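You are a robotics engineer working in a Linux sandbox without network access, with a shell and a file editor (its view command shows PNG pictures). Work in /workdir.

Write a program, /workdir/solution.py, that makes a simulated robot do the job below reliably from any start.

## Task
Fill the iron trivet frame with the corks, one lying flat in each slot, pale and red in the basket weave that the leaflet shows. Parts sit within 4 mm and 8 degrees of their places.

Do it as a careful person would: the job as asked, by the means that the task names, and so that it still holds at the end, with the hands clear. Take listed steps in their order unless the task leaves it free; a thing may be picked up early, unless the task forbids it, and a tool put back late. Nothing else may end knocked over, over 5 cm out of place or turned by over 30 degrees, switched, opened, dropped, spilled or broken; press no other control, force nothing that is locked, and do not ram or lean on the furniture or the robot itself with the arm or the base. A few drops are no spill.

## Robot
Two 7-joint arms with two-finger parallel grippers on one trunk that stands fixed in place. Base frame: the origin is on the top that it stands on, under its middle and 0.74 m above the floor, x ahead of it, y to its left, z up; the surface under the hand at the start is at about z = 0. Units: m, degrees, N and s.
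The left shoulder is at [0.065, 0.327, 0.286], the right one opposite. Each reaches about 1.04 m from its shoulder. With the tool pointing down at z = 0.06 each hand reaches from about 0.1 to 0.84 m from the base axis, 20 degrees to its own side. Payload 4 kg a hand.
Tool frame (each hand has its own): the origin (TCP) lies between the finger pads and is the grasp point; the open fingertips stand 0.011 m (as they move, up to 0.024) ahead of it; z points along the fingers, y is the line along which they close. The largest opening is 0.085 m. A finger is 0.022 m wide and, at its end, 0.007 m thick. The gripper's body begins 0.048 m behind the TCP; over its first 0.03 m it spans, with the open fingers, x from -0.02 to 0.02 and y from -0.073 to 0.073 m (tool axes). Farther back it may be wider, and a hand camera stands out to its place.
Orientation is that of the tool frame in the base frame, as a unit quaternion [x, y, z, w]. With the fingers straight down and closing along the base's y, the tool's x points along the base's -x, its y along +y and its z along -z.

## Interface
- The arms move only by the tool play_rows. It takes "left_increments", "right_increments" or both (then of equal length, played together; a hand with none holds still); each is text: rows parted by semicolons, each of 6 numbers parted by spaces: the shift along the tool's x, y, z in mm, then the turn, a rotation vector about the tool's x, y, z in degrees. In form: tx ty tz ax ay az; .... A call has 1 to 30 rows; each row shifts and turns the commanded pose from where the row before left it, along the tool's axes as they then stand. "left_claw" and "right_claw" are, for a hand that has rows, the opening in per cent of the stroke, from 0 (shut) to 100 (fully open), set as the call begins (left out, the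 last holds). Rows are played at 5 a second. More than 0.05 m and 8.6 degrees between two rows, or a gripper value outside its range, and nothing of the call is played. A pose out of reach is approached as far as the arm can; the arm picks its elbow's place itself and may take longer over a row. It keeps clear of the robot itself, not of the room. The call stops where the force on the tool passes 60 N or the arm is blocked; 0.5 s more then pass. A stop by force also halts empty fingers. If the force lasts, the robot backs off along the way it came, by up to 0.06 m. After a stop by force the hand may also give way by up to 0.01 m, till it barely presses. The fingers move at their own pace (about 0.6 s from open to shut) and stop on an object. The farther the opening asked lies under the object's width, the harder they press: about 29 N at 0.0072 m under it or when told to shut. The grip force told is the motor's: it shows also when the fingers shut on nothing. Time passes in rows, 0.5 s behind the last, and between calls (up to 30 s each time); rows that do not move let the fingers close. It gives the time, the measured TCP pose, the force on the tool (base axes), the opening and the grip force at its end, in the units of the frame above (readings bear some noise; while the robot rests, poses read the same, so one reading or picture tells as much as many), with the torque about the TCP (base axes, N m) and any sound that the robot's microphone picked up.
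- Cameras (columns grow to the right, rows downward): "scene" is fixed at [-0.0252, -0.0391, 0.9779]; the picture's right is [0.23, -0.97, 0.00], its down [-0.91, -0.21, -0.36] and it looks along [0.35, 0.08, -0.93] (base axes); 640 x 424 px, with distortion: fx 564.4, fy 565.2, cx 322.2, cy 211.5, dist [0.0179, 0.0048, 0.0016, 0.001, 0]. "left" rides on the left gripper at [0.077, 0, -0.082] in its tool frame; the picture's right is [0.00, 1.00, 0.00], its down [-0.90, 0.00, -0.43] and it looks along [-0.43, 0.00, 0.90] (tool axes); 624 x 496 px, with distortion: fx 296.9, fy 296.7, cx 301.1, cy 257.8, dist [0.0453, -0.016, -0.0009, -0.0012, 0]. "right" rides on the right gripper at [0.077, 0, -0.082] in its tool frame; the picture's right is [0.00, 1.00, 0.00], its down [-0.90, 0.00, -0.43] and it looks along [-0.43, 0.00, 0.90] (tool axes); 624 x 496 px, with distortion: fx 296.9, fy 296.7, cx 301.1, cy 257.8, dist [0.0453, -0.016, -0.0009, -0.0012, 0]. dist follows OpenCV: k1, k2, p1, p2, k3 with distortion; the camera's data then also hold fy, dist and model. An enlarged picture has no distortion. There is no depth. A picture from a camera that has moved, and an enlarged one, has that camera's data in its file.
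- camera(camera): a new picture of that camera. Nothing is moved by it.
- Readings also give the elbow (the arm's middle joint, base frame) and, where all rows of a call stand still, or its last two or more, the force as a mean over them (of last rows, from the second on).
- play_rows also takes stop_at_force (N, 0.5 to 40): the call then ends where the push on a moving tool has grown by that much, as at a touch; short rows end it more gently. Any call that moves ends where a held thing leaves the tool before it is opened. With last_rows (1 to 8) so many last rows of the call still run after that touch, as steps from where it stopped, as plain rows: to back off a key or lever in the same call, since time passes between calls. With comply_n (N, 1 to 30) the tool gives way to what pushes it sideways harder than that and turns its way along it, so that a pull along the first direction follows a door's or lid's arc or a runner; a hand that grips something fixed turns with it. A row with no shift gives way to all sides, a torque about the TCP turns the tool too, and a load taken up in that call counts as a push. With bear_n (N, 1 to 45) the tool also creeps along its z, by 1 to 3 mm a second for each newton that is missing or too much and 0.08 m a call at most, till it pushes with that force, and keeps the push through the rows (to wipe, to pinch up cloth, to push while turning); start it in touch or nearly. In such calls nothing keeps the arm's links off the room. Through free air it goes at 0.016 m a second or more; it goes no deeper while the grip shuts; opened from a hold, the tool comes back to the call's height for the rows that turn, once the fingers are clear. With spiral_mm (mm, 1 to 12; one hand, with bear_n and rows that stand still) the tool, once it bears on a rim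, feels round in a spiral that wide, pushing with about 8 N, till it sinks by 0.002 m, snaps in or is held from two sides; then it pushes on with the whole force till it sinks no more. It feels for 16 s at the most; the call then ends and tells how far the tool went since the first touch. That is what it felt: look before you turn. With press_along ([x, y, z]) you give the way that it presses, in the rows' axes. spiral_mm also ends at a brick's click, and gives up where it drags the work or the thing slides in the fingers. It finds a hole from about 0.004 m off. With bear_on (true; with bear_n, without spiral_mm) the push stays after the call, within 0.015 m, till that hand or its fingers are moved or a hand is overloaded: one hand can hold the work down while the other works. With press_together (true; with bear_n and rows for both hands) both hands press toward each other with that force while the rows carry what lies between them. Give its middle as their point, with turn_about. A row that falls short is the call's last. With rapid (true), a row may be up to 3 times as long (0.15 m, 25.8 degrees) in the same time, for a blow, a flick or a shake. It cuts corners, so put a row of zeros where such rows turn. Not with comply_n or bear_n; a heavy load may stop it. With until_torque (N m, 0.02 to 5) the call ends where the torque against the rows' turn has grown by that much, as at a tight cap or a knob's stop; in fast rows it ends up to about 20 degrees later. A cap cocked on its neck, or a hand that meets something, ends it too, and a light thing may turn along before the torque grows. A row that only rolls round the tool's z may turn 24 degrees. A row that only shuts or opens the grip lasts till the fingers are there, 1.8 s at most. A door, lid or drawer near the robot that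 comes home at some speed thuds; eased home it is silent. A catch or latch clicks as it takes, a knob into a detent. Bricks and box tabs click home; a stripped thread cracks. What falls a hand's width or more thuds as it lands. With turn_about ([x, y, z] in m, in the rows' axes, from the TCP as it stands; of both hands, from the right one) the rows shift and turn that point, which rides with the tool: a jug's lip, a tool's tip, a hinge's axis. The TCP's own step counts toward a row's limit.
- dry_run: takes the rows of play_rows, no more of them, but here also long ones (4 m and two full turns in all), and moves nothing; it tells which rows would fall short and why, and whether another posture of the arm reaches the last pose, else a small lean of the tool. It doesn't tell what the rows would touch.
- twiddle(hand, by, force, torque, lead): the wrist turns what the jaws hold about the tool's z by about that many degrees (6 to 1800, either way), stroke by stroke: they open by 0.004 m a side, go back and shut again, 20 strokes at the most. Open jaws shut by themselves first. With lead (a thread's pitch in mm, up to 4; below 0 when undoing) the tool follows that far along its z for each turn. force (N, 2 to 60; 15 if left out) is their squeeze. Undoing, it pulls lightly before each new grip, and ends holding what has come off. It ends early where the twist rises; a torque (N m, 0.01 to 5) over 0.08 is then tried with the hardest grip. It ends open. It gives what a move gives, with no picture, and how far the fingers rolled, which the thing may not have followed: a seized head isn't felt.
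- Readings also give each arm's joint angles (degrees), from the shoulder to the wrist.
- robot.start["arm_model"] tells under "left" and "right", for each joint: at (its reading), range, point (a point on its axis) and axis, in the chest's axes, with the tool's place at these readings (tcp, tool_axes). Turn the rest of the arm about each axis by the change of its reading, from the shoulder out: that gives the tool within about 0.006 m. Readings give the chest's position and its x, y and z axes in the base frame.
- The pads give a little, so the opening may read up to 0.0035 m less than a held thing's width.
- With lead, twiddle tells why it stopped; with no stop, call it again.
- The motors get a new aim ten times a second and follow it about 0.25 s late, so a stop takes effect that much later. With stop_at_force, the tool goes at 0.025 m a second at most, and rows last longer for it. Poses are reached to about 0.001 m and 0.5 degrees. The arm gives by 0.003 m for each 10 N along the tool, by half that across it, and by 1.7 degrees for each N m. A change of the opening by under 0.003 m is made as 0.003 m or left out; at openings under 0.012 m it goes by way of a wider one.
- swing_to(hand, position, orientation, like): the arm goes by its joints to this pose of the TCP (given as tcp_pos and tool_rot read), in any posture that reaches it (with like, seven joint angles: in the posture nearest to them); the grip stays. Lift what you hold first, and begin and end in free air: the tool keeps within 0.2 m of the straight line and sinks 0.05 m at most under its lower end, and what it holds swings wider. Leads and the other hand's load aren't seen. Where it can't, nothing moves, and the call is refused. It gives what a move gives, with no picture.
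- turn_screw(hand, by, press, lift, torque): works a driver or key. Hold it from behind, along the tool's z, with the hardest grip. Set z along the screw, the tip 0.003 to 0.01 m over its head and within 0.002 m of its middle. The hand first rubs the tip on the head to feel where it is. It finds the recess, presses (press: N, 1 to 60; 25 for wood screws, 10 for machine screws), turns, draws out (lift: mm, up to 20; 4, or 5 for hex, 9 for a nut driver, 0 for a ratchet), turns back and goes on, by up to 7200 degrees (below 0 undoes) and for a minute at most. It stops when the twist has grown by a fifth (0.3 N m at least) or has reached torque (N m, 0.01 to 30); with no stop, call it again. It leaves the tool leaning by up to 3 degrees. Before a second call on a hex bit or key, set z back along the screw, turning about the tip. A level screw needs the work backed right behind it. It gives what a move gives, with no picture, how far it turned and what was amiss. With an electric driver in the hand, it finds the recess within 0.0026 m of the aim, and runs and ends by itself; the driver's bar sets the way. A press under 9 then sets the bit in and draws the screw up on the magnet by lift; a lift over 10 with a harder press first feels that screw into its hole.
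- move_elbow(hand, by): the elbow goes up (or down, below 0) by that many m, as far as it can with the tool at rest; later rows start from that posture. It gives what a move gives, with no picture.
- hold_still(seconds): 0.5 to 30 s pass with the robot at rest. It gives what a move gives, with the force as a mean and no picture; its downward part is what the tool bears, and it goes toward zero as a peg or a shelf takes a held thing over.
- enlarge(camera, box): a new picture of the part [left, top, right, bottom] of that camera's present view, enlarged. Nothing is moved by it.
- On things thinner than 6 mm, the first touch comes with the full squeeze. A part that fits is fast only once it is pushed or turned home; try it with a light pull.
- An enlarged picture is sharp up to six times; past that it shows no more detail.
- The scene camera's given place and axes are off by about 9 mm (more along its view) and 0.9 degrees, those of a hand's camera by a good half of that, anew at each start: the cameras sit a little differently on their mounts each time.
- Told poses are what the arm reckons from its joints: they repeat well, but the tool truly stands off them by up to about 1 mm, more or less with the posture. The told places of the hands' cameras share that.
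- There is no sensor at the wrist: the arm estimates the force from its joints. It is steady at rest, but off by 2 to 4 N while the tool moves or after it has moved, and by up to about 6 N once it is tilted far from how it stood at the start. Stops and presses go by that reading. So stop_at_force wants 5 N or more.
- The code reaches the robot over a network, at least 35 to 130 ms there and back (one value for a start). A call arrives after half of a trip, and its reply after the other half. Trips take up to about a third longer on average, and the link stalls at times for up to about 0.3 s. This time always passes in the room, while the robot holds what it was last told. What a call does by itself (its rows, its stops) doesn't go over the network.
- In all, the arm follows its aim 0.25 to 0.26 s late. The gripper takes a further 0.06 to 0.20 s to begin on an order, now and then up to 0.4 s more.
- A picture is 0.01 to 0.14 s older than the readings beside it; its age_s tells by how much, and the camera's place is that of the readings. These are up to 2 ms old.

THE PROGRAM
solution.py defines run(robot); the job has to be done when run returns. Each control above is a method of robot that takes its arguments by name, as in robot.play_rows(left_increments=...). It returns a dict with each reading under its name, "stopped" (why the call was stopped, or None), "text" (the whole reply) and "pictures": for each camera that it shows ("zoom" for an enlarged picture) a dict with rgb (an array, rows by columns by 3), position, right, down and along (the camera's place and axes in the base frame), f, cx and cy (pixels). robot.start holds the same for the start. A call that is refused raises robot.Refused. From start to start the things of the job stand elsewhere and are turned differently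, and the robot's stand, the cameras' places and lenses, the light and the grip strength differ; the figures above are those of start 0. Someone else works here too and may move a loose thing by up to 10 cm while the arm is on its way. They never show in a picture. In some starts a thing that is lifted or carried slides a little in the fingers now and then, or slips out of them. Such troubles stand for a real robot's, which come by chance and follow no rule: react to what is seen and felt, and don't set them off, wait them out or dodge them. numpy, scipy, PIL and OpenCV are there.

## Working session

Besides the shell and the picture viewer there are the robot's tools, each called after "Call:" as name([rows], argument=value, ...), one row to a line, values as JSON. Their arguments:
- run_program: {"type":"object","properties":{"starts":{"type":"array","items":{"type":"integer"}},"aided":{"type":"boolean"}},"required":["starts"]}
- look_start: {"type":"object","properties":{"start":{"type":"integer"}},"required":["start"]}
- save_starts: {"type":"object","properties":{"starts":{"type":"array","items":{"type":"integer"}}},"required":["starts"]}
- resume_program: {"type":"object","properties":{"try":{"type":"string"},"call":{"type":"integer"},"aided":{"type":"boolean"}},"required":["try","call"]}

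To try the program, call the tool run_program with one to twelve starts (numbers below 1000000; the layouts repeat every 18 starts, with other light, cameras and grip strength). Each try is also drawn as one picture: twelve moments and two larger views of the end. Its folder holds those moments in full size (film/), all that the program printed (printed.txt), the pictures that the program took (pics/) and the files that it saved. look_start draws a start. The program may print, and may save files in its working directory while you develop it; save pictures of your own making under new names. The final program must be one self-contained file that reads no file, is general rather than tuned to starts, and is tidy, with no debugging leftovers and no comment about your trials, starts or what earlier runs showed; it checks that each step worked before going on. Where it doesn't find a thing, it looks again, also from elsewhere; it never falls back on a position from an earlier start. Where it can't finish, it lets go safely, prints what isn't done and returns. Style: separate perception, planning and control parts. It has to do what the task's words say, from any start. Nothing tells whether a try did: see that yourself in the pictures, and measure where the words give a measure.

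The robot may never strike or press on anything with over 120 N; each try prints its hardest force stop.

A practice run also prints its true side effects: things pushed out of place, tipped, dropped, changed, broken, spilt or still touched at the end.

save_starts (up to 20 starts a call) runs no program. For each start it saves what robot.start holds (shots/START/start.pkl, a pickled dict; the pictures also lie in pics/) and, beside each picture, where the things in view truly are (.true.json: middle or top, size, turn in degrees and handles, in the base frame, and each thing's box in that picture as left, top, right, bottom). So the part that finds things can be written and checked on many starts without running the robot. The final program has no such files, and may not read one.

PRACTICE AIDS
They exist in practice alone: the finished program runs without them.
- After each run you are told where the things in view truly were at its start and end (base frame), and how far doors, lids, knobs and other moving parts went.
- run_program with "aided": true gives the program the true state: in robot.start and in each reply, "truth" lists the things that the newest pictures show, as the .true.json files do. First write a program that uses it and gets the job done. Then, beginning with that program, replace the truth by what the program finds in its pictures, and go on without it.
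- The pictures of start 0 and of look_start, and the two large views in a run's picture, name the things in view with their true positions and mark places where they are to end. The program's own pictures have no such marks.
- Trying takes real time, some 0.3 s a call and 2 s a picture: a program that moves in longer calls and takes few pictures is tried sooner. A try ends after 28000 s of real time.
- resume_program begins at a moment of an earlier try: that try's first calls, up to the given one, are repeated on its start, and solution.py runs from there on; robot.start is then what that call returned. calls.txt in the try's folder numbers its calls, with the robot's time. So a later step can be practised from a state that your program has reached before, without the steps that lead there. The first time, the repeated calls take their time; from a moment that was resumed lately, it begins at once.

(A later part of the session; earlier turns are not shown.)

```bash
cd /workdir && cat dev/kinds.py dev/make.py && cat dev/fault.py | head -120 && cat dev/tail.py
```

```text
SEED=5; KINDS=['slip_lift','slip_way','slip_way','slip_over','slip_over','slip_over','along','across','frame','cork']
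import glob,sys
src=''.join(open(f).read() for f in sorted(glob.glob('/workdir/src/p*.py')))
for t in sys.argv[1:]: src+='\n\n'+open(f'/workdir/dev/{t}.py').read()
open('/workdir/solution.py','w').write(src)
print(len(src.splitlines()),'lines')
import random
FK={'now':None,'n':0}
KINDS=globals().get('KINDS') or ['slip_lift','slip_way','slip_way','slip_way','slip_over','along','across','frame','cork']
_tr0=Job.transfer_cork
def _tr(self):
    if 'rng' not in FK: FK['rng']=random.Random(int(self.team.working.robot.start['pictures']['scene']['rgb'].sum())+globals().get('SEED',0))
    r=FK['rng']; FK['now']=r.choice(KINDS) if r.random()<0.35 and FK['n']<7 else None
    return _tr0(self)
Job.transfer_cork=_tr
def _fire(*a): log('FAULT',FK['now'],*a); FK['now']=None; FK['n']+=1
def _drop(arm,way):
    w=arm.load.hold.width; rows=rows_through(arm.aim,way,0.03,8.0)[:4]+['0 0 0 0 0 0']; h=arm.hand
    arm.robot.play_rows(**{h+'_increments':';'.join(rows),h+'_claw':100*(w+0.012)/STROKE})
    arm.reply=arm.robot.play_rows(**{h+'_increments':'0 0 0 0 0 0;0 0 0 0 0 0',h+'_claw':100*(w-SQUEEZE)/STROKE}); arm.aim=arm.pose
    raise Setback('injected slip')
_mv0=Arm.move
def _mv(self,*way,**k):
    f=FK['now']
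    if self.load and f and len(way)==8:
        if f=='slip_lift': _fire(self.aim.position*1e3); _drop(self,[self.aim])
        if f=='slip_way':
            n=FK['rng'].randint(1,7); _mv0(self,*way[:n],**k); _fire(self.aim.position*1e3); _drop(self,way[n:n+2])
        if f=='slip_over': _mv0(self,*way,**k); _fire(self.aim.position*1e3); _drop(self,[self.aim.shifted(np.array([FK['rng'].uniform(-.02,.02),FK['rng'].uniform(-.02,.02),0]))])
    return _mv0(self,*way,**k)
Arm.move=_mv
_lg0=Arm.let_go
def _lg(self):
    f=FK['now']; r=FK['rng']
    if f in ('along','across'):
        d=r.choice((-1,1))*(r.uniform(.003,.008) if f=='along' else r.uniform(.006,.013)); _fire(d)
        self.move(self.aim.shifted(0.008*UP)); self.move(self.aim.shifted(d*self.aim.axes[:,1 if f=='along' else 0]))
    _lg0(self)
Arm.let_go=_lg
_seat0=Job.seat
def _seat(self,arm,slot):
    if FK['now']=='frame':
        r=FK['rng']; f=self.world.frame; a=r.uniform(0,6.28); d=r.uniform(0.005,0.1); g=Frame(f.x-abs(d*np.cos(a)),f.y+d*np.sin(a),f.yaw+r.uniform(-20,20)); _fire(np.array([g.x-f.x,g.y-f.y])*1e3,g.yaw-f.yaw); self.world.frame=g
    _seat0(self,arm,slot)
Job.seat=_seat
_pick0=Job.pick
def _pick(self,arm,grip):
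    if FK['now']=='cork':
        r=FK['rng']; a=r.uniform(0,6.28); d=r.uniform(0.01,0.1); c=grip.cork; old=c.centre,c.yaw; c.centre=c.centre+np.array([np.cos(a),np.sin(a),0])*d; c.yaw+=r.uniform(-30,30)
        g=best_grip(self.world,arm.hand,arm.joints,c)
        if g: grip=g; _fire(d)
        else: c.centre,c.yaw=old
    _pick0(self,arm,grip)
Job.pick=_pick
import builtins,pickle,time,traceback
np.set_printoptions(precision=1,suppress=True,linewidth=200)
LOG=open('log.txt','w'); META=[]; DEV={'T':None,'own':None,'clock':0,'tag':''}
def log(*a): builtins.print('%6.1f'%DEV['clock'],*a,file=LOG,flush=True)
def print(*a): log('PRINT',*a); builtins.print(*a)
def _tc(T): return [Cork('pale' if 'pale' in t['name'] else 'red',np.array(t['centre']),t['yaw']+90,t['tilt']-90) for t in T if 'cork' in t['name']]
def _tf(T): return [Frame(*t['centre'][:2],t['yaw']) for t in T if 'frame' in t['name']][0]
def _watch(T,tcp):
    if not T: return
    DEV['T']=T; K=DEV.setdefault('K',[]); f=_tf(T); first=len(META)<3
    for t in T:
        c=np.array(t['centre'])
        if any(n==t['name'] and np.linalg.norm(c-k)<0.004 for n,k in K): continue
        if 'cork' in t['name']:
            if np.linalg.norm(c-tcp)<0.035: continue
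            if any(_tc([t])[0].is_near(f.seat(s),0.004,6) for s in SLOTS): continue
        K.append((t['name'],c))
        known=any(np.linalg.norm(c-k.centre)<0.02 for k in DEV['job'].world.loose)
        if not first and not ('cork' in t['name'] and known): log('MOVED',t['name'],t['centre'],t['yaw'],t['tilt'])
def _look(self):
    r=self.robot.camera(camera=self.hand); p=r['pictures'][self.hand]; _watch(r.get('truth'),self.pose.position)
    m={k:v for k,v in p.items() if k!='rgb'}; w=self.world
    m.update(hand=self.hand,width=self.reading('width'),mount=self.mount,tone=self.table_tone,truth=r.get('truth'),tag='%s<%s'%tuple(f.name for f in traceback.extract_stack()[-2:-4:-1]),clock=DEV['clock'],frame=w.frame and (w.frame.x,w.frame.y,w.frame.yaw),filled=set(w.filled),loose=[(c.colour,c.centre,c.yaw,c.tilt) for c in w.loose],load=self.load and (self.load.colour,self.load.pose.position,self.load.pose.axes))
    META.append(m); pickle.dump(META,open('meta.pkl','wb')); log('   pic',len(META)-1,m['tag'])
    return View(p,self.reading('width'),self.mount,self.table_tone)
Arm.look=_look
_call0=Arm._call
def _call(self,control,**k):
    try: _call0(self,control,**k)
    finally:
        DEV['clock']=self.reply['clock']
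        if self.reply.get('stopped'): log('STOP',self.reply['text'][:300].replace('\n',' '))
Arm._call=_call
def _wrap(cls,name,before=None,after=None):
    f=getattr(cls,name)
    def g(self,*a,**k):
        if before: before(self,*a,**k)
        r=f(self,*a,**k)
        if after: after(self,r,*a,**k)
        return r
    setattr(cls,name,g)
def _desc(p): return 'pos %s yaw %.0f lean %.0f'%(np.round(p.position*1e3),wrap(heading(p.axes[:,1])-90),np.degrees(np.arcsin(p.axes[2,0])))
def _b_close(self,arm,g):
    DEV['own']=None
    if DEV['T']:
        d=[np.linalg.norm(np.array(t['centre'])-g.cork.centre) for t in DEV['T']]; i=int(np.argmin(d))
        if d[i]<0.02: DEV['own']=i
    log('PICK',arm.hand,g.cork.colour,np.round(g.cork.centre*1e3),'ends' if g.hold is BY_ENDS else 'SIDES',_desc(g.pose),'off',g.pose.to_local(g.cork.centre)*1e3,'cost %.1f sup %.2f'%(g.cost,g.cork.support),'err',DEV['own'] is not None and (g.cork.centre-DEV['T'][DEV['own']]['centre'])*1e3)
_wrap(Job,'close_on',_b_close)
_wrap(Job,'pick',lambda s,a,g: log(' target',a.hand,g.cork.colour,np.round(g.cork.centre*1e3),round(g.cork.yaw),round(g.cork.tilt),'sup %.2f cost %.1f'%(g.cork.support,g.cost)))
def _b_go(self):
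    log('  letgo',_desc(self.aim),'inhand',self.load.pose.position*1e3,'z %.1f'%(self.load.seen_from(self.pose).centre[2]*1e3),'w',self.reading('width'),'F',self.reading('contact_force'))
_wrap(Arm,'let_go',_b_go)
def _a_seat(self,r,arm,slot):
    e=None
    if DEV['T']:
        s=_tf(DEV['T']).turned_toward(self.world.frame.yaw).seat(slot); c=min(_tc(DEV['T']),key=lambda c:c.gap_to(s)[0])
        if c.gap_to(s)[0]<0.015: e=(s.pose.to_local(c.centre)*1e3,c.tilt)
    log('SEATED',slot,e)
_wrap(Job,'seat',None,_a_seat)
def _state(self,r,*a):
    w=self.world
    log('STATE frame',w.frame and np.array([w.frame.x*1e3,w.frame.y*1e3,w.frame.yaw]),'filled',len(w.filled),'covered',w.covered,'trays',[np.round([t.x*1e3,t.y*1e3,t.yaw]) for t in w.trays],'boards',[np.round([*b.foot.position[:2]*1e3,heading(b.foot.axes[:,0]),b.half_width*1e3]) for b in w.boards],'loose',Counter(c.colour for c in w.loose),[(c.colour,np.round(c.centre*1e3),round(c.yaw),round(c.tilt),round(float(c.support),2)) for c in w.loose if not w.lies_flat(c) or not any(t.reach_of(c.centre)<0.11 for t in w.trays)])
for _n in ('survey','inspect_frame','examine'): _wrap(Observer,_n,(lambda n: lambda s,*a: log(n.upper(),a))(_n),_state)
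_wrap(Team,'park',lambda s,a: a.hand not in s.parked and log('PARK',a.hand))
_cal0=calibrate_mount
def calibrate_mount(v,f):
    r=_cal0(v,f); log('CAL',r and (r[0][:3]*1e3,np.round(r[0][3:],2).tolist(),np.array([r[1].x*1e3,r[1].y*1e3,r[1].yaw]))); return r
_cf0=Arm.can_follow
def _cf(self,way):
    r=_cf0(self,way)
    if not r: log('  cannot follow',_desc(way[-1]))
    return r
Arm.can_follow=_cf
_sw0=Arm._swing
def _sw(self,pose,joints):
    try: _sw0(self,pose,joints)
    except Setback as e: log('  swing failed',_desc(pose),joints,self.joints,e); raise
    if np.abs(self.joints-joints).max()>25: log('  swing posture differs',joints,self.joints)
Arm._swing=_sw
def run(robot):
    t0=time.process_time(); DEV['T']=robot.start.get('truth'); job=DEV['job']=Job(robot)
    try: job.run()
    except Exception: log(traceback.format_exc()); raise
    log('cpu',time.process_time()-t0,'pics',len(META))
    T=robot.camera(camera='scene').get('truth')
    if T:
        f=_tf(T); E=[min(((c.gap_to(f.seat(s))[0]*1e3,c.gap_to(f.seat(s))[1]) for s in SLOTS if slot_colour(s)==c.colour)) for c in _tc(T)]
        print('TRUTH worst mm/deg',np.max(E,axis=0),'n',len(E),'clock',DEV['clock'])
_wrap(Arm,'travel',lambda s,g: (s.load or s.joints[5]<0) and log('  TRAVEL with load' if s.load else '  FLIPPED',s.joints))
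_wrap(Arm,'comes_down_to',None,lambda s,r,g,o: log('  feel' if r else '  PUSH touch',o,_desc(g),'dz %.1f'%((s.pose.position[2]-g.position[2])*1e3),s.reading('contact_force')))
_wrap(Job,'settle',lambda s,a,f,slot: log(' settle',slot))
```

```bash
cd /workdir && cat src/p1_perception.py
```

```text
# ======================================================================================
# Perception
# ======================================================================================

WORK_AREA = ((0.02, 0.68), (-0.62, 1.12))
CAMERA_AXES = turn("y", -CAMERA_TILT) @ turn("z", 90)  # in the tool frame


def tone_of(rgb):
    """Red against green, green against blue, and brightness, all as logarithms."""
    log = np.log(np.maximum(rgb, 0.0) + 4.0)
    return np.stack([log[..., 0] - log[..., 1], log[..., 1] - log[..., 2], log[..., 1]], -1)


class View:
    """A picture of a hand camera, with its geometry and its colour classes."""

    def __init__(self, picture, opening, mount=None, table_tone=None):
        self.rgb = np.asarray(picture["rgb"], np.float32)
        self.focus = np.array([picture["f"], picture.get("fy", picture["f"])])
        self.middle = np.array([picture["cx"], picture["cy"]])
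        self.distortion = np.asarray(picture.get("dist", np.zeros(5)), float)
        u, _, vt = np.linalg.svd(np.c_[picture["right"], picture["down"], picture["along"]])
        self.told = Pose(np.asarray(picture["position"], float), u @ vt)
        tool_axes = self.told.axes @ CAMERA_AXES.T
        self.tool = Pose(self.told.position - tool_axes @ CAMERA_PLACE, tool_axes)
        self.set_mount(np.zeros(6) if mount is None else mount)
        self.smooth = cv2.GaussianBlur(self.rgb, (0, 0), 0.9)
        self.free = np.pad(np.ones(np.subtract(self.rgb.shape[:2], 4), np.float32), 2)
        self._hide_gripper(opening, 0.004 if mount is None else 0.0012)
        self.table_tone = self._table_tone() if table_tone is None else table_tone

    def set_mount(self, mount):
        """Correct the told camera pose by a shift and a rotation vector in its own axes."""
        twist = Rotation.from_rotvec(mount[3:], degrees=True).as_matrix()
        self.camera = Pose(self.told.to_base(mount[:3]), self.told.axes @ twist)

    def project(self, points):
        local = self.camera.to_local(points)
        depth = np.maximum(local[..., 2], 1e-3)
        x, y = np.clip(local[..., 0] / depth, -3, 3), np.clip(local[..., 1] / depth, -3, 3)
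        r2 = np.minimum(x * x + y * y, 2.5)
        k1, k2, p1, p2, k3 = self.distortion
        gain = 1 + r2 * (k1 + r2 * (k2 + r2 * k3))
        u = x * gain + 2 * p1 * x * y + p2 * (r2 + 2 * x * x)
        v = y * gain + 2 * p2 * x * y + p1 * (r2 + 2 * y * y)
        return np.stack([u, v], -1) * self.focus + self.middle

    @staticmethod
    def sample(image, pixels, border=cv2.BORDER_REPLICATE):
        pixels = pixels.astype(np.float32)
        if pixels.ndim == 2:
            return View.sample(image, pixels[None], border)[0]
        return cv2.remap(image, pixels, None, cv2.INTER_LINEAR, borderMode=border)

    def is_free(self, pixels):
        """Whether pixels are in the picture and not on the fingers."""
        return self.sample(self.free, pixels, cv2.BORDER_CONSTANT) > 0.99

    def shows(self, points):
        return self.is_free(self.project(points))

    def hide(self, *point_sets):
        """Take the hull of each set of points out of what the view is said to show."""
        for points in point_sets:
            hull = cv2.convexHull(self.project(points).round().astype(np.int32))
            cv2.fillConvexPoly(self.free, hull, 0)

    def hide_cork(self, cork):
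        self.hide(cork.pose.to_base(1.1 * cork_outline(self, cork.pose).points))

    def classes(self, rgb):
        """Colour classes, judged against the table so that the light's cast drops out."""
        redness, yellowness, light = np.moveaxis(tone_of(rgb) - self.table_tone, -1, 0)
        neutral = (redness > -0.35) & (redness < -0.08)
        return {
            "red": (redness > 0.15) & (yellowness < -0.22),
            "pale": (redness > -0.2) & (redness < 0.2) & (yellowness > -0.22) & (light > -1.8),
            "wood": (np.abs(redness) < 0.2) & (yellowness > -0.12),
            "tray": (redness < -0.35) & (yellowness > -0.5) & (yellowness < -0.1),
            "iron": neutral & (yellowness < -0.26) & (light < -0.45),
            "paper": neutral & (yellowness < -0.2) & (light > -0.1),
        }

    def leaves(self, inside, before, after):
        """Whether steps from one colour to another lead off a cork, or off the iron."""
        if inside != "iron":
            return self.classes(before)[inside]
        inner, outer = tone_of(before) - self.table_tone, tone_of(after) - self.table_tone
        grey = (inner[..., 0] > -0.35) & (inner[..., 0] < 0.0) & (inner[..., 1] < -0.12)
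        wooden = (np.abs(outer[..., 0]) < 0.15) & (outer[..., 1] > -0.2)
        step = outer - inner
        return grey & wooden & (step[..., 1] > 0.15) & (step[..., 2] > -0.1)

    def classes_at(self, points):
        return self.classes(self.sample(self.smooth, self.project(points)))

    def _hide_gripper(self, opening, margin):
        inner, tip = opening / 2 - margin, fingertip_reach(opening)
        outer = opening / 2 + PAD_THICKNESS + margin
        pad, link = 0.011 + margin, 0.0175 + margin
        fingers = np.r_[
            box_points((-pad, pad), (inner, outer), (tip, tip - 0.04)),
            box_points((-pad, pad), (outer + 0.006,), (tip - 0.028, tip - 0.04)),
        ]
        links = np.r_[
            box_points((-link, link), (inner, outer + 0.01), (tip - 0.044,)),
            box_points((-link, link), (0.012, 0.073 + margin), (-0.07,)),
            box_points((-link, link), (outer + 0.026,), (tip - 0.058,)),
        ]
        palm = box_points((-0.02, 0.02 + margin), (0.0, 0.04), (-0.048, -0.08))
        for part in (fingers, links, palm):
            self.hide(self.tool.to_base(part), self.tool.to_base(part * (1, -1, 1)))

    def _table_tone(self):
        points = box_points(np.arange(0.05, 0.5, 0.005), np.arange(-0.35, 0.5, 0.005), [0.0])
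        tone = tone_of(self.sample(self.smooth, self.project(points)))
        wood = self.shows(points) & (tone[:, 0] > 0.15) & (tone[:, 0] < 0.5) & (tone[:, 1] > 0.3)
        return np.median(tone[wood] if wood.any() else tone, axis=0)


class TopView:
    """A view redrawn on a level grid: rows run along x and columns along y."""

    def __init__(self, view, height, cell, area=WORK_AREA):
        self.cell = cell
        xs, ys = (np.arange(low, high, cell) for low, high in area)
        self.points = np.stack(np.broadcast_arrays(xs[:, None], ys[None], height), -1)
        pixels_per_cell = view.focus[0] * cell / (view.camera.position[2] - height)
        image = cv2.GaussianBlur(view.rgb, (0, 0), max(0.6, 0.45 * pixels_per_cell))
        self.rgb = view.sample(image, view.project(self.points))
        self.seen = view.shows(self.points)
        self.classes = {name: mask & self.seen for name, mask in view.classes(self.rgb).items()}


def area_around(centre, half):
    return (centre[0] - half, centre[0] + half), (centre[1] - half, centre[1] + half)


def is_in_sight(cork, views, area):
    """Whether a search of an area in some views would have come upon a cork."""
    corners = cork.pose.to_base(box_points((-0.03, 0.03), (-0.018, 0.018), [0.0]))
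    low, high = np.transpose(area)
    within = ((low < corners[:, :2]) & (corners[:, :2] < high)).all()
    steep = all(unit(view.camera.position - cork.centre)[2] > 0.68 for view in views)
    return within and steep and all(view.shows(corners).all() for view in views)


# ---- fitting outlines to edges -------------------------------------------------------


@dataclass
class Outline:
    """Points on a thing's outline in its own frame, with their directions and sides."""

    points: np.ndarray
    tangents: np.ndarray
    outward: np.ndarray
    sides: np.ndarray


@dataclass
class Edges:
    """The edges that one view shows along an outline."""

    view: View
    outline: Outline
    pixels: np.ndarray
    normals: np.ndarray
    visible: np.ndarray
    found: np.ndarray

    def misses(self, pose):
        drawn = self.view.project(pose.to_base(self.outline.points))
        return ((drawn - self.pixels) * self.normals).sum(axis=1)

    def fitting(self, pose, tolerance):
        scale = self.view.focus[0] / np.linalg.norm(self.view.camera.position - pose.position)
        return self.found & (np.abs(self.misses(pose)) < max(0.9, tolerance * scale))


def trace_edges(view, outline, pose, reach, inside, masked=True):
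    """Look across an outline, up to reach away, for steps out of the colour class inside."""
    points = pose.to_base(outline.points)
    drawn = view.project(points)
    tangents = unit(view.project(points + 1e-3 * outline.tangents @ pose.axes.T) - drawn)
    normals = np.c_[tangents[:, 1], -tangents[:, 0]]
    outward = view.project(points + 1e-3 * outline.outward @ pose.axes.T) - drawn
    normals *= np.where((outward * normals).sum(axis=1) < 0, -1, 1)[:, None]

    span = max(1.5, reach * view.focus[0] / np.linalg.norm(view.camera.position - pose.position))
    rim = 6
    steps = np.arange(-round(2 * span) - rim, round(2 * span) + rim + 1) * 0.5
    lines = drawn[:, None] + steps[None, :, None] * normals[:, None]
    profile = sum(view.sample(view.rgb, lines + k * tangents[:, None]) for k in (-1, 0, 1)) / 3
    slope = gaussian_filter1d(profile, 1.5, axis=1, order=1)
    level = gaussian_filter1d(profile, 1.5, axis=1)
    before, after = level[:, : -2 * rim], level[:, 2 * rim :]
    contrast = np.linalg.norm(after - before, axis=2) / ((after + before).mean(axis=2) / 2 + 12)
    steepness = np.linalg.norm(slope, axis=2)
    left, here, right = (steepness[:, rim + k : len(steps) - rim + k] for k in (-1, 0, 1))
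    usable = (here >= left) & (here >= right) & (contrast > 0.12)
    usable &= view.leaves(inside, before, after)
    nearness = np.exp(-0.5 * (steps[rim:-rim] / span) ** 2)
    merit = usable * np.sqrt(here * contrast) * nearness

    best = (np.arange(len(drawn)), merit.argmax(axis=1))
    bend = np.minimum(left[best] - 2 * here[best] + right[best], -1e-6)
    offset = steps[rim:-rim][best[1]] + 0.25 * np.clip((left[best] - right[best]) / bend, -1, 1)
    pixels = drawn + offset[:, None] * normals
    visible = view.is_free(drawn) & view.is_free(pixels) if masked else np.ones(len(points), bool)
    return Edges(view, outline, pixels, normals, visible, visible & (merit[best] > 0))


def settle(misses, values, prior, spread, scale):
    """Robust least squares on misses in pixels, with a loose pull toward the prior."""
    for _ in range(4):
        now = misses(values)
        slopes = np.array([misses(values + 0.01 * d) - now for d in np.diag(spread)]).T * 100
        weighted = slopes.T / (1 + (now / scale) ** 2)
        pull = (values - prior) / spread
        step = np.linalg.solve(weighted @ slopes + np.eye(len(values)), weighted @ now + pull)
        values = values - step * spread
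    return values


def fit_outline(views, outline_of, pose_of, start, spread, reaches, inside, masked=True):
    """Fit a pose's values to edges; gives them with the edges found at the end."""
    values, edges = start, []
    for reach in reaches:
        pose = pose_of(values)
        edges = [trace_edges(v, outline_of(v, pose), pose, reach, inside, masked) for v in views]

        def misses(trial):
            trial_pose = pose_of(trial)
            return np.concatenate([e.misses(trial_pose)[e.found] for e in edges])

        values = settle(misses, values, start, np.asarray(spread), max(0.5, 400 * reach))
    return values, edges


# ---- the frame -----------------------------------------------------------------------


def frame_outline(view, pose):
    """The rim's upper edge, or the lower one on sides that face the camera."""
    camera, count = pose.to_local(view.camera.position), 72
    parts = []
    for side in range(4):
        normal, tangent, _ = turn("z", 90 * side).T
        height = FRAME_TOP if camera @ normal < FRAME_HALF else FRAME_FEET
        along = np.linspace(-0.93, 0.93, count)[:, None] * tangent
        points = FRAME_HALF * (normal + along) + height * UP
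        parts.append((points, [tangent] * count, [normal] * count, [side] * count))
    return Outline(*map(np.concatenate, zip(*parts)))


def fit_frame(view, guess, reaches=(0.004, 0.002, 0.001), tolerance=0.0008, ways=(0, 1)):
    """The frame close to a guess, or None if the picture does not bear it out.

    ways lists the frame's axes along which its edges have to fix its place. Along any
    other axis for which too little of the rim is seen, the guess stands.
    """
    start = np.array([guess.x, guess.y, guess.yaw])
    values, (edges,) = fit_outline(
        [view], frame_outline, lambda v: Frame(*v).pose, start, (0.003, 0.003, 1.0), reaches, "iron"
    )
    pose = Frame(*values).pose
    counts = np.bincount(edges.outline.sides[edges.fitting(pose, tolerance)], minlength=4)
    fixed = counts[:2] + counts[2:] >= 10
    if not fixed[list(ways)].all() or counts.sum() < max(40, 0.33 * edges.visible.sum()):
        return None
    x, y, _ = pose.to_base(pose.to_local(guess.pose.position) * np.r_[~fixed, 0])
    return Frame(x, y, values[2])


def with_weave_direction(view, frame):
    """Turn the frame by a quarter if the lines between paired slots run the other way."""
    along, across = np.linspace(-0.017, 0.017, 15), np.linspace(-0.006, 0.006, 25)
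    strip = box_points(along, across, [FRAME_TOP]).reshape(len(along), len(across), 3)
    vote = 0.0
    for row, cell, _ in SLOTS[::2]:
        middle = np.array([cell - 1, row - 1, 0]) * CELL_PITCH
        strips = [frame.pose.to_base(middle + strip @ turn("z", a).T) for a in (0, 90)]
        if all(view.shows(points).all() for points in strips):
            lines = [np.median(view.sample(view.rgb, view.project(s)), axis=0) for s in strips]
            lengthwise, crosswise = (np.log(line + 4).std(axis=0).sum() for line in lines)
            sign = 1 if WEAVE[row][cell] == "pale" else -1
            vote += sign * (lengthwise - crosswise) / (lengthwise + crosswise + 1e-6)
    if abs(vote) < 0.8:
        return None
    return Frame(frame.x, frame.y, frame.yaw + (0 if vote > 0 else 90))


def find_frame(view, area=WORK_AREA):
    """Search a view for the dark square rim with bare table around it."""
    top = TopView(view, FRAME_TOP, 0.003, area)
    iron, wood, seen = (
        m.astype(np.float32) for m in (top.classes["iron"], top.classes["pale"], top.seen)
    )
    offsets = np.arange(-50, 51) * top.cell
    grid = box_points(offsets, offsets, [0.0]).reshape(len(offsets), len(offsets), 3)

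    def share(mask, band):
        kernel = (band / band.sum()).astype(np.float32)
        sums = [cv2.filter2D(m, -1, kernel, borderType=cv2.BORDER_CONSTANT) for m in (mask, seen)]
        return sums[0] / np.maximum(sums[1], 0.55)

    guesses = []
    for yaw in np.arange(0, 90, 5.0):
        reach = Square(0, 0, yaw).reach_of(grid)
        rim, around = (reach > 0.074) & (reach < 0.084), (reach > 0.087) & (reach < 0.101)
        score = share(iron, rim) + share(0.5 * (wood - iron), around)
< truncated lines 314-316 >
...guesses, key=lambda g: -g[0])[:3]:
        rough = score > 0.75 and fit_frame(view, guess, (0.012, 0.008, 0.005, 0.004), 0.004)
        if rough:
            return with_weave_direction(view, rough)
    return None


def calibrate_mount(views, frame):
    """Find how the camera truly sits on the hand from several views of the frame.

    Gives the mount's correction and the frame, or None if the views do not agree.
    """
    prior = np.r_[np.zeros(6), frame.x, frame.y, frame.yaw]
    spread = np.array([0.005] * 3 + [0.6] * 3 + [0.02, 0.02, 5.0])
    values, edges = prior, []

    def misses(trial):
        parts = []
        for found in edges:
            found.view.set_mount(trial[:6])
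            upper = found.outline.points[:, 2] > FRAME_FEET
            parts.append(found.misses(Frame(*trial[6:]).pose)[found.found & upper])
        return np.concatenate(parts + [(trial - prior) / spread])

    for reach in (0.025, 0.015, 0.006, 0.003, 0.0015):
        pose = Frame(*values[6:]).pose
        edges = [trace_edges(v, frame_outline(v, pose), pose, reach, "iron") for v in views]
        values = least_squares(misses, values, loss="cauchy", f_scale=250 * reach, x_scale=spread).x
        misses(values)
    pose = Frame(*values[6:]).pose
    agreed = all(e.fitting(pose, 0.0008).sum() > 0.6 * e.visible.sum() for e in edges)
    if not agreed or np.abs((values - prior) / spread)[:6].max() > 4:
        return None
    return values[:6], Frame(*values[6:])


# ---- corks ---------------------------------------------------------------------------


def cork_outline(view, pose, half=CORK_HALF):
    """The silhouette of a cork: two straight flanks (sides 0, 1) and two arcs (2, 3)."""
    camera = pose.to_local(view.camera.position)
    axis = np.array([1.0, 0.0, 0.0])
    toward = unit(camera * (0, 1, 1))
    aside = np.cross(axis, toward)
    grazing = np.arccos(min(1.0, CORK_RADIUS / max(np.hypot(camera[1], camera[2]), 1e-6)))
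    parts = []
    for side, sign in enumerate((1, -1)):
        normal = np.cos(grazing) * toward + sign * np.sin(grazing) * aside
        points = np.linspace(-0.019, 0.019, 16)[:, None] * axis + CORK_RADIUS * normal
        parts.append((points, [axis] * 16, [normal] * 16, [side] * 16))
    for side, sign in enumerate((1, -1), start=2):
        facing = -toward if sign * camera[0] > half else toward
        angles = np.radians(np.linspace(-52, 52, 10))[:, None]
        spokes = np.cos(angles) * facing + np.sin(angles) * aside
        points = sign * half * axis + (CORK_RADIUS - CORK_BEVEL) * spokes
        parts.append((points, np.cross(axis, spokes), [sign * axis] * 10, [side] * 10))
    return Outline(*map(np.concatenate, zip(*parts)))


def facing_side(view, cork):
    """Points spread over the cork's side toward the camera."""
    toward = unit(cork.pose.to_local(view.camera.position) * (0, 1, 1))
    aside = np.cross((1.0, 0.0, 0.0), toward)
    patch = box_points(np.linspace(-0.019, 0.019, 9), (-0.007, -0.0035, 0, 0.0035, 0.007), [0.009])
    return cork.pose.to_base(patch @ np.array([(1.0, 0.0, 0.0), aside, toward]))


def colour_share(view, cork):
    return view.classes_at(facing_side(view, cork))[cork.colour].mean()


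def is_wood(view, cork):
    """Whether a seemingly pale cork is a patch of the table, which is darker and redder."""
    tones = tone_of(view.sample(view.smooth, view.project(facing_side(view, cork))))
    redness, _, light = np.median(tones, axis=0) - view.table_tone
    return cork.colour == "pale" and (light < -0.3 or light - 6 * redness < 0.05)


def fit_cork(views, guess, spread, reaches, held=False):
    """Fit a cork near a guess; spread says how free its x, y, z, yaw and tilt are.

    Its support is 0 unless it has its colour and three of its four sides are seen:
    one may lie in deep shadow or behind a neighbour.
    """

    def cork_of(values):
        return Cork(guess.colour, values[:3], values[3], values[4])

    start = np.r_[guess.centre, guess.yaw, guess.tilt]
    outline = partial(cork_outline, half=CORK_HALF - held * PAD_GIVE)
    values, edges = fit_outline(
        views, outline, lambda v: cork_of(v).pose, start, spread, reaches, guess.colour, not held
    )
    cork = cork_of(values)
    sides = edges[0].outline.sides
    fitting = np.array([e.fitting(cork.pose, 0.0006) for e in edges])
    shares = sorted(fitting[:, sides == side].mean(axis=1).max() for side in range(4))
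    if shares[1] >= 0.4 and max(colour_share(view, cork) for view in views) > 0.6:
        visible = sum(e.visible.sum() for e in edges)
        cork.support = fitting.sum() / max(visible, len(sides))
    return cork


def cork_guesses(top):
    """Places where a top view shows an oblong of a cork's colour, with edges all round."""
    log = np.log(top.rgb + 10.0)
    slopes = [cv2.Sobel(log, -1, *order, scale=1 / 8) for order in ((0, 1), (1, 0))]
    pad = round(0.04 / top.cell)
    rows, columns = top.seen.shape
    xx, xy, yy = (
        np.pad((slopes[i] * slopes[j]).sum(axis=2) * top.seen, pad)
        for i, j in ((0, 0), (0, 1), (1, 1))
    )
    masks = {c: np.pad(top.classes[c].astype(np.float32), pad) for c in ("pale", "red")}

    def edges_across(direction):
        x, y, _ = direction
        strength = np.sqrt(np.maximum(xx * x * x + 2 * xy * x * y + yy * y * y, 0.0))
        return cv2.dilate(np.clip((strength - 0.03) / 0.07, 0, 1), np.ones((2, 2), np.uint8))

    def mean_over(image, axes, along, across):
        shifts = (box_points(along, across, [0]) @ axes.T / top.cell).round().astype(int) + pad
        return np.mean([image[i : i + rows : 2, j : j + columns : 2] for i, j, _ in shifts], 0)

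    yaws = np.arange(0, 180, 10.0)
    lengthwise, crosswise = np.linspace(-0.017, 0.017, 6), np.array([-0.005, 0, 0.005])
    scores = {colour: [] for colour in masks}
    for axes in turn("z", yaws):
        ends, flanks = edges_across(axes[:, 0]), edges_across(axes[:, 1])
        shape = 1 - 0.5 * mean_over(flanks, axes, lengthwise[[0, -1]], crosswise * 0.8)
        for sign in (1, -1):
            flank = [mean_over(flanks, axes, lengthwise, [sign * w]) for w in (0.011, 0.0135)]
            end = [mean_over(ends, axes, [sign * n], crosswise) for n in (0.023, 0.026, 0.029)]
            shape = shape * np.max(flank, axis=0) * np.sqrt(np.max(end, axis=0))
        for colour, mask in masks.items():
            scores[colour].append(shape * mean_over(mask, axes, lengthwise, crosswise * 1.3) ** 2)
    guesses = []
    for colour, stack in scores.items():
        best, yaw = np.max(stack, axis=0), yaws[np.argmax(stack, axis=0)]
        best = cv2.GaussianBlur(best.astype(np.float32), (0, 0), 0.6)
        peaks = (best > 0.12) & (best == cv2.dilate(best, np.ones((5, 5), np.uint8)))
        for i, j in zip(*np.nonzero(peaks)):
            guesses.append(Cork(colour, top.points[2 * i, 2 * j], yaw[i, j], support=best[i, j]))
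    return sorted(guesses, key=lambda cork: -cork.support)[:80]


def without_overlaps(corks):
    kept = []
    for cork in sorted(corks, key=lambda c: -c.support):
        if not any(cork.overlaps(other) for other in kept):
            kept.append(cork)
    return kept


def moved_to_height(view, cork, height):
    """The cork moved along the line of sight, so that it looks much the same."""
    ray = cork.centre - view.camera.position
    return replace(cork, centre=cork.centre + ray * (height - cork.centre[2]) / ray[2])


def surroundings(view, cork):
    """The share of each colour class on a ring around a cork."""
    ring = turn("z", np.arange(0, 360, 15.0))[:, :, 0] * 0.032
    classes = view.classes_at(cork.centre + ring - CORK_RADIUS * UP)
    return {name: mask.mean() for name, mask in classes.items()}


def is_in_work_area(view, cork):
    """Whether a cork is surrounded by the table and the things of the job."""
    around = surroundings(view, cork)
    return sum(around[name] for name in ("tray", "wood", "iron", "red")) > 0.55


def find_lying_corks(view, area, expected=()):
    """Corks that lie flat on the table or a tray, whether expected there or not."""
    corks = []
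    for guess in [*expected, *cork_guesses(TopView(view, TRAY_FLOOR + CORK_RADIUS, 0.0015, area))]:
        if not is_in_work_area(view, guess):
            continue
        on_tray = surroundings(view, guess)["tray"] > 0.42
        guess = moved_to_height(view, guess, CORK_RADIUS + on_tray * TRAY_FLOOR)
        for turned, reach in ((0, 0.006), (0, 0.003), (20, 0.005), (-20, 0.005)):
            if any(cork.support > 0.9 and cork.overlaps(guess) for cork in corks):
                break
            start = replace(guess, yaw=guess.yaw + turned, tilt=0.0)
            cork = fit_cork([view], start, (0.006, 0.006, 0.0003, 10, 0.05), (reach, 0.003, 0.0015))
            if cork.support > 0.65 and (on_tray or not is_wood(view, cork)):
                corks.append(cork)
    return without_overlaps(corks)


def standing_guesses(frame, slot):
    """Corks that stand on end in a slot."""
    seat = frame.seat(slot)
    middle = seat.centre + (CORK_HALF - CORK_RADIUS) * UP
    ways = product(("pale", "red"), (-0.011, 0.0, 0.011))
    return [Cork(colour, middle + by * seat.axis, seat.yaw, 90.0) for colour, by in ways]


def find_corks_in_depth(views, area, seated, guesses):
    """Corks at any height and tilt, other than the seated ones, from several views."""
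    reaches = (0.006, 0.004, 0.002, 0.001)
    corks = [fit_cork(views, guess, (0.004, 0.004, 0.001, 5.0, 4.0), reaches) for guess in guesses]
    for view in views:
        for guess in cork_guesses(TopView(view, 0.025, 0.0015, area)):
            starts = [moved_to_height(view, guess, z) for z in (0.014, 0.022, 0.031, 0.04)]
            known = seated + [cork for cork in corks if cork.support > 0.8]
            if any(s.is_near(c, 0.006, 12) for s, c in product(starts, known)):
                continue
            if is_in_work_area(view, guess):
                spread = (0.006, 0.006, 0.006, 10.0, 12.0)
                corks += [fit_cork(views, start, spread, reaches) for start in starts]
    likely = [
        cork
        for cork in corks
        if cork.support > 0.65
        and CORK_RADIUS - 0.004 < cork.centre[2] < 0.05
        and not all(is_wood(view, cork) for view in views)
        and not any(cork.overlaps(other) for other in seated)
    ]
    return without_overlaps(likely)


def refit_cork(view, cork):
    """A cork of known height and tilt in a new view, or None if it is no longer there."""
    fit = fit_cork([view], cork, (0.003, 0.003, 0.001, 4.0, 2.0), (0.004, 0.002, 0.001))
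    return fit if fit.support > 0.55 else None


def find_held_cork(view, expected):
    """The cork that the pads hold by its ends; it may have slid from where it is expected."""
    cork = fit_cork([view], expected, [0.0005] * 3 + [0.7, 0.5], (0.0013, 0.0008), held=True)
    if cork.support > 0.74:
        return cork
    fits = []
    for aside, out in ((0, 0), (0, 4), (-4, 2), (4, 2), (0, 8), (0, -4), (-5, 7), (5, 7)):
        guess = replace(expected, centre=expected.centre + view.tool.axes @ (aside, 0, out) / 1000)
        spread, reaches = [0.002] * 3 + [0.7, 0.5], (0.003, 0.0015, 0.0008)
        cork = fit_cork([view], guess, spread, reaches, held=True)
        if cork.support > 0.7 and abs(view.tool.to_local(cork.centre)[1]) < 0.002:
            fits.append(cork)
    return max(fits, key=lambda c: c.support - 20 * c.gap_to(expected)[0], default=None)


def is_seated(views, frame, slot):
    """Whether the slot's cork is seen in it. Only touch is sure to tell if an end is raised."""
    seat = frame.seat(slot)
    height, tilt, most_turned = (0.003, 4.0, 8) if len(views) > 1 else (0.0003, 0.1, 3)
    for reach in (0.0013, 0.0025):
        cork = fit_cork(views, seat, (0.002, 0.002, height, 3.0, tilt), (reach, 0.0013, 0.0008))
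        in_place = np.abs(seat.pose.to_local(cork.centre)).max() < 0.0026
        if cork.support > 0.55 and in_place and cork.gap_to(seat)[1] < most_turned:
            return True
    return False


def is_empty(view, frame, slot):
    """Whether no cork shows in the part of a slot's mouth that is in sight."""
    mouth = box_points(np.linspace(-0.017, 0.017, 9), (-0.003, 0, 0.003), [0.0])
    points = frame.seat(slot).pose.to_base(mouth)
    classes = view.classes_at(points)
    return ((classes["pale"] | classes["red"]) & view.shows(points)).mean() < 0.15


def is_bare_tray(view, place):
    """Whether tray is what shows, past the hand, of the room for a cork to be laid down."""
    room = box_points(np.linspace(-0.03, 0.03, 9), np.linspace(-0.024, 0.024, 7), [-CORK_RADIUS])
    points = place.pose.to_base(room)
    in_sight = view.shows(points)
    return (view.classes_at(points)["tray"] & in_sight).sum() > max(4, 0.75 * in_sight.sum())


# ---- trays and boards ----------------------------------------------------------------


def find_trays(view):
    """The green trays that a view shows whole."""
    top = TopView(view, TRAY_FLOOR, 0.002)
    mask = cv2.morphologyEx(top.classes["tray"].astype(np.uint8), cv2.MORPH_OPEN, np.ones((3, 3)))
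    trays = []
    for contour in cv2.findContours(mask, cv2.RETR_EXTERNAL, cv2.CHAIN_APPROX_SIMPLE)[0]:
        corners = top.points[contour[:, 0, 1], contour[:, 0, 0], :2].astype(np.float32)
        (x, y), size, yaw = cv2.minAreaRect(corners)
        if np.abs(np.array(size) - 2 * TRAY_HALF).max() < 0.018:
            trays.append(Square(x, y, yaw))
    return trays


def find_boards(view):
    """Boards that face the robot, from the lines where bare table gives way to paper."""
    top = TopView(view, 0.0, 0.002)
    paper, wood, iron, tray = (
        top.classes[name].astype(np.float32) for name in ("paper", "wood", "iron", "tray")
    )
    behind = cv2.blur(paper, (5, 30), anchor=(2, 0)) > 0.3
    before = cv2.blur(wood, (1, 8), anchor=(0, 7)) > 0.4
    before &= cv2.blur(wood + iron + tray, (9, 30), anchor=(4, 29)) > 0.7
    deep = cv2.blur(paper - 0.8 * wood, (15, 30), anchor=(7, 0)) > 0
    starts = (paper > 0) & behind & before & deep & (top.points[..., 0] > 0.3)
    feet = top.points[starts.argmax(axis=0), np.arange(starts.shape[1])][starts.any(axis=0)]
    boards = []
    while len(feet) and len(boards) < 3:
        lines = []
        for axes in turn("z", np.arange(-25, 25.1, 0.5)):
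            depth = feet @ axes[:, 0]
            on_line = np.abs(depth[:, None] - depth) < 0.003
            lines.append((on_line[on_line.sum(axis=1).argmax()], axes))
        on_line, axes = max(lines, key=lambda line: line[0].sum())
        if on_line.sum() * top.cell < 0.12:
            break
        local = feet[on_line] @ axes
        low, high = np.percentile(local[:, 1], (1, 99))
        middle = axes @ np.array([np.median(local[:, 0]), (low + high) / 2, 0.0])
        unseen = max(0.0, BOARD_WIDTH - (high - low))
        boards.append(Board(Pose(middle, axes), (high - low) / 2 + unseen + 0.01))
        feet = feet[~on_line]
    return boards
```

```bash
cd /workdir && python3 dev/make.py tail kinds fault
```

```text
2129 lines
```

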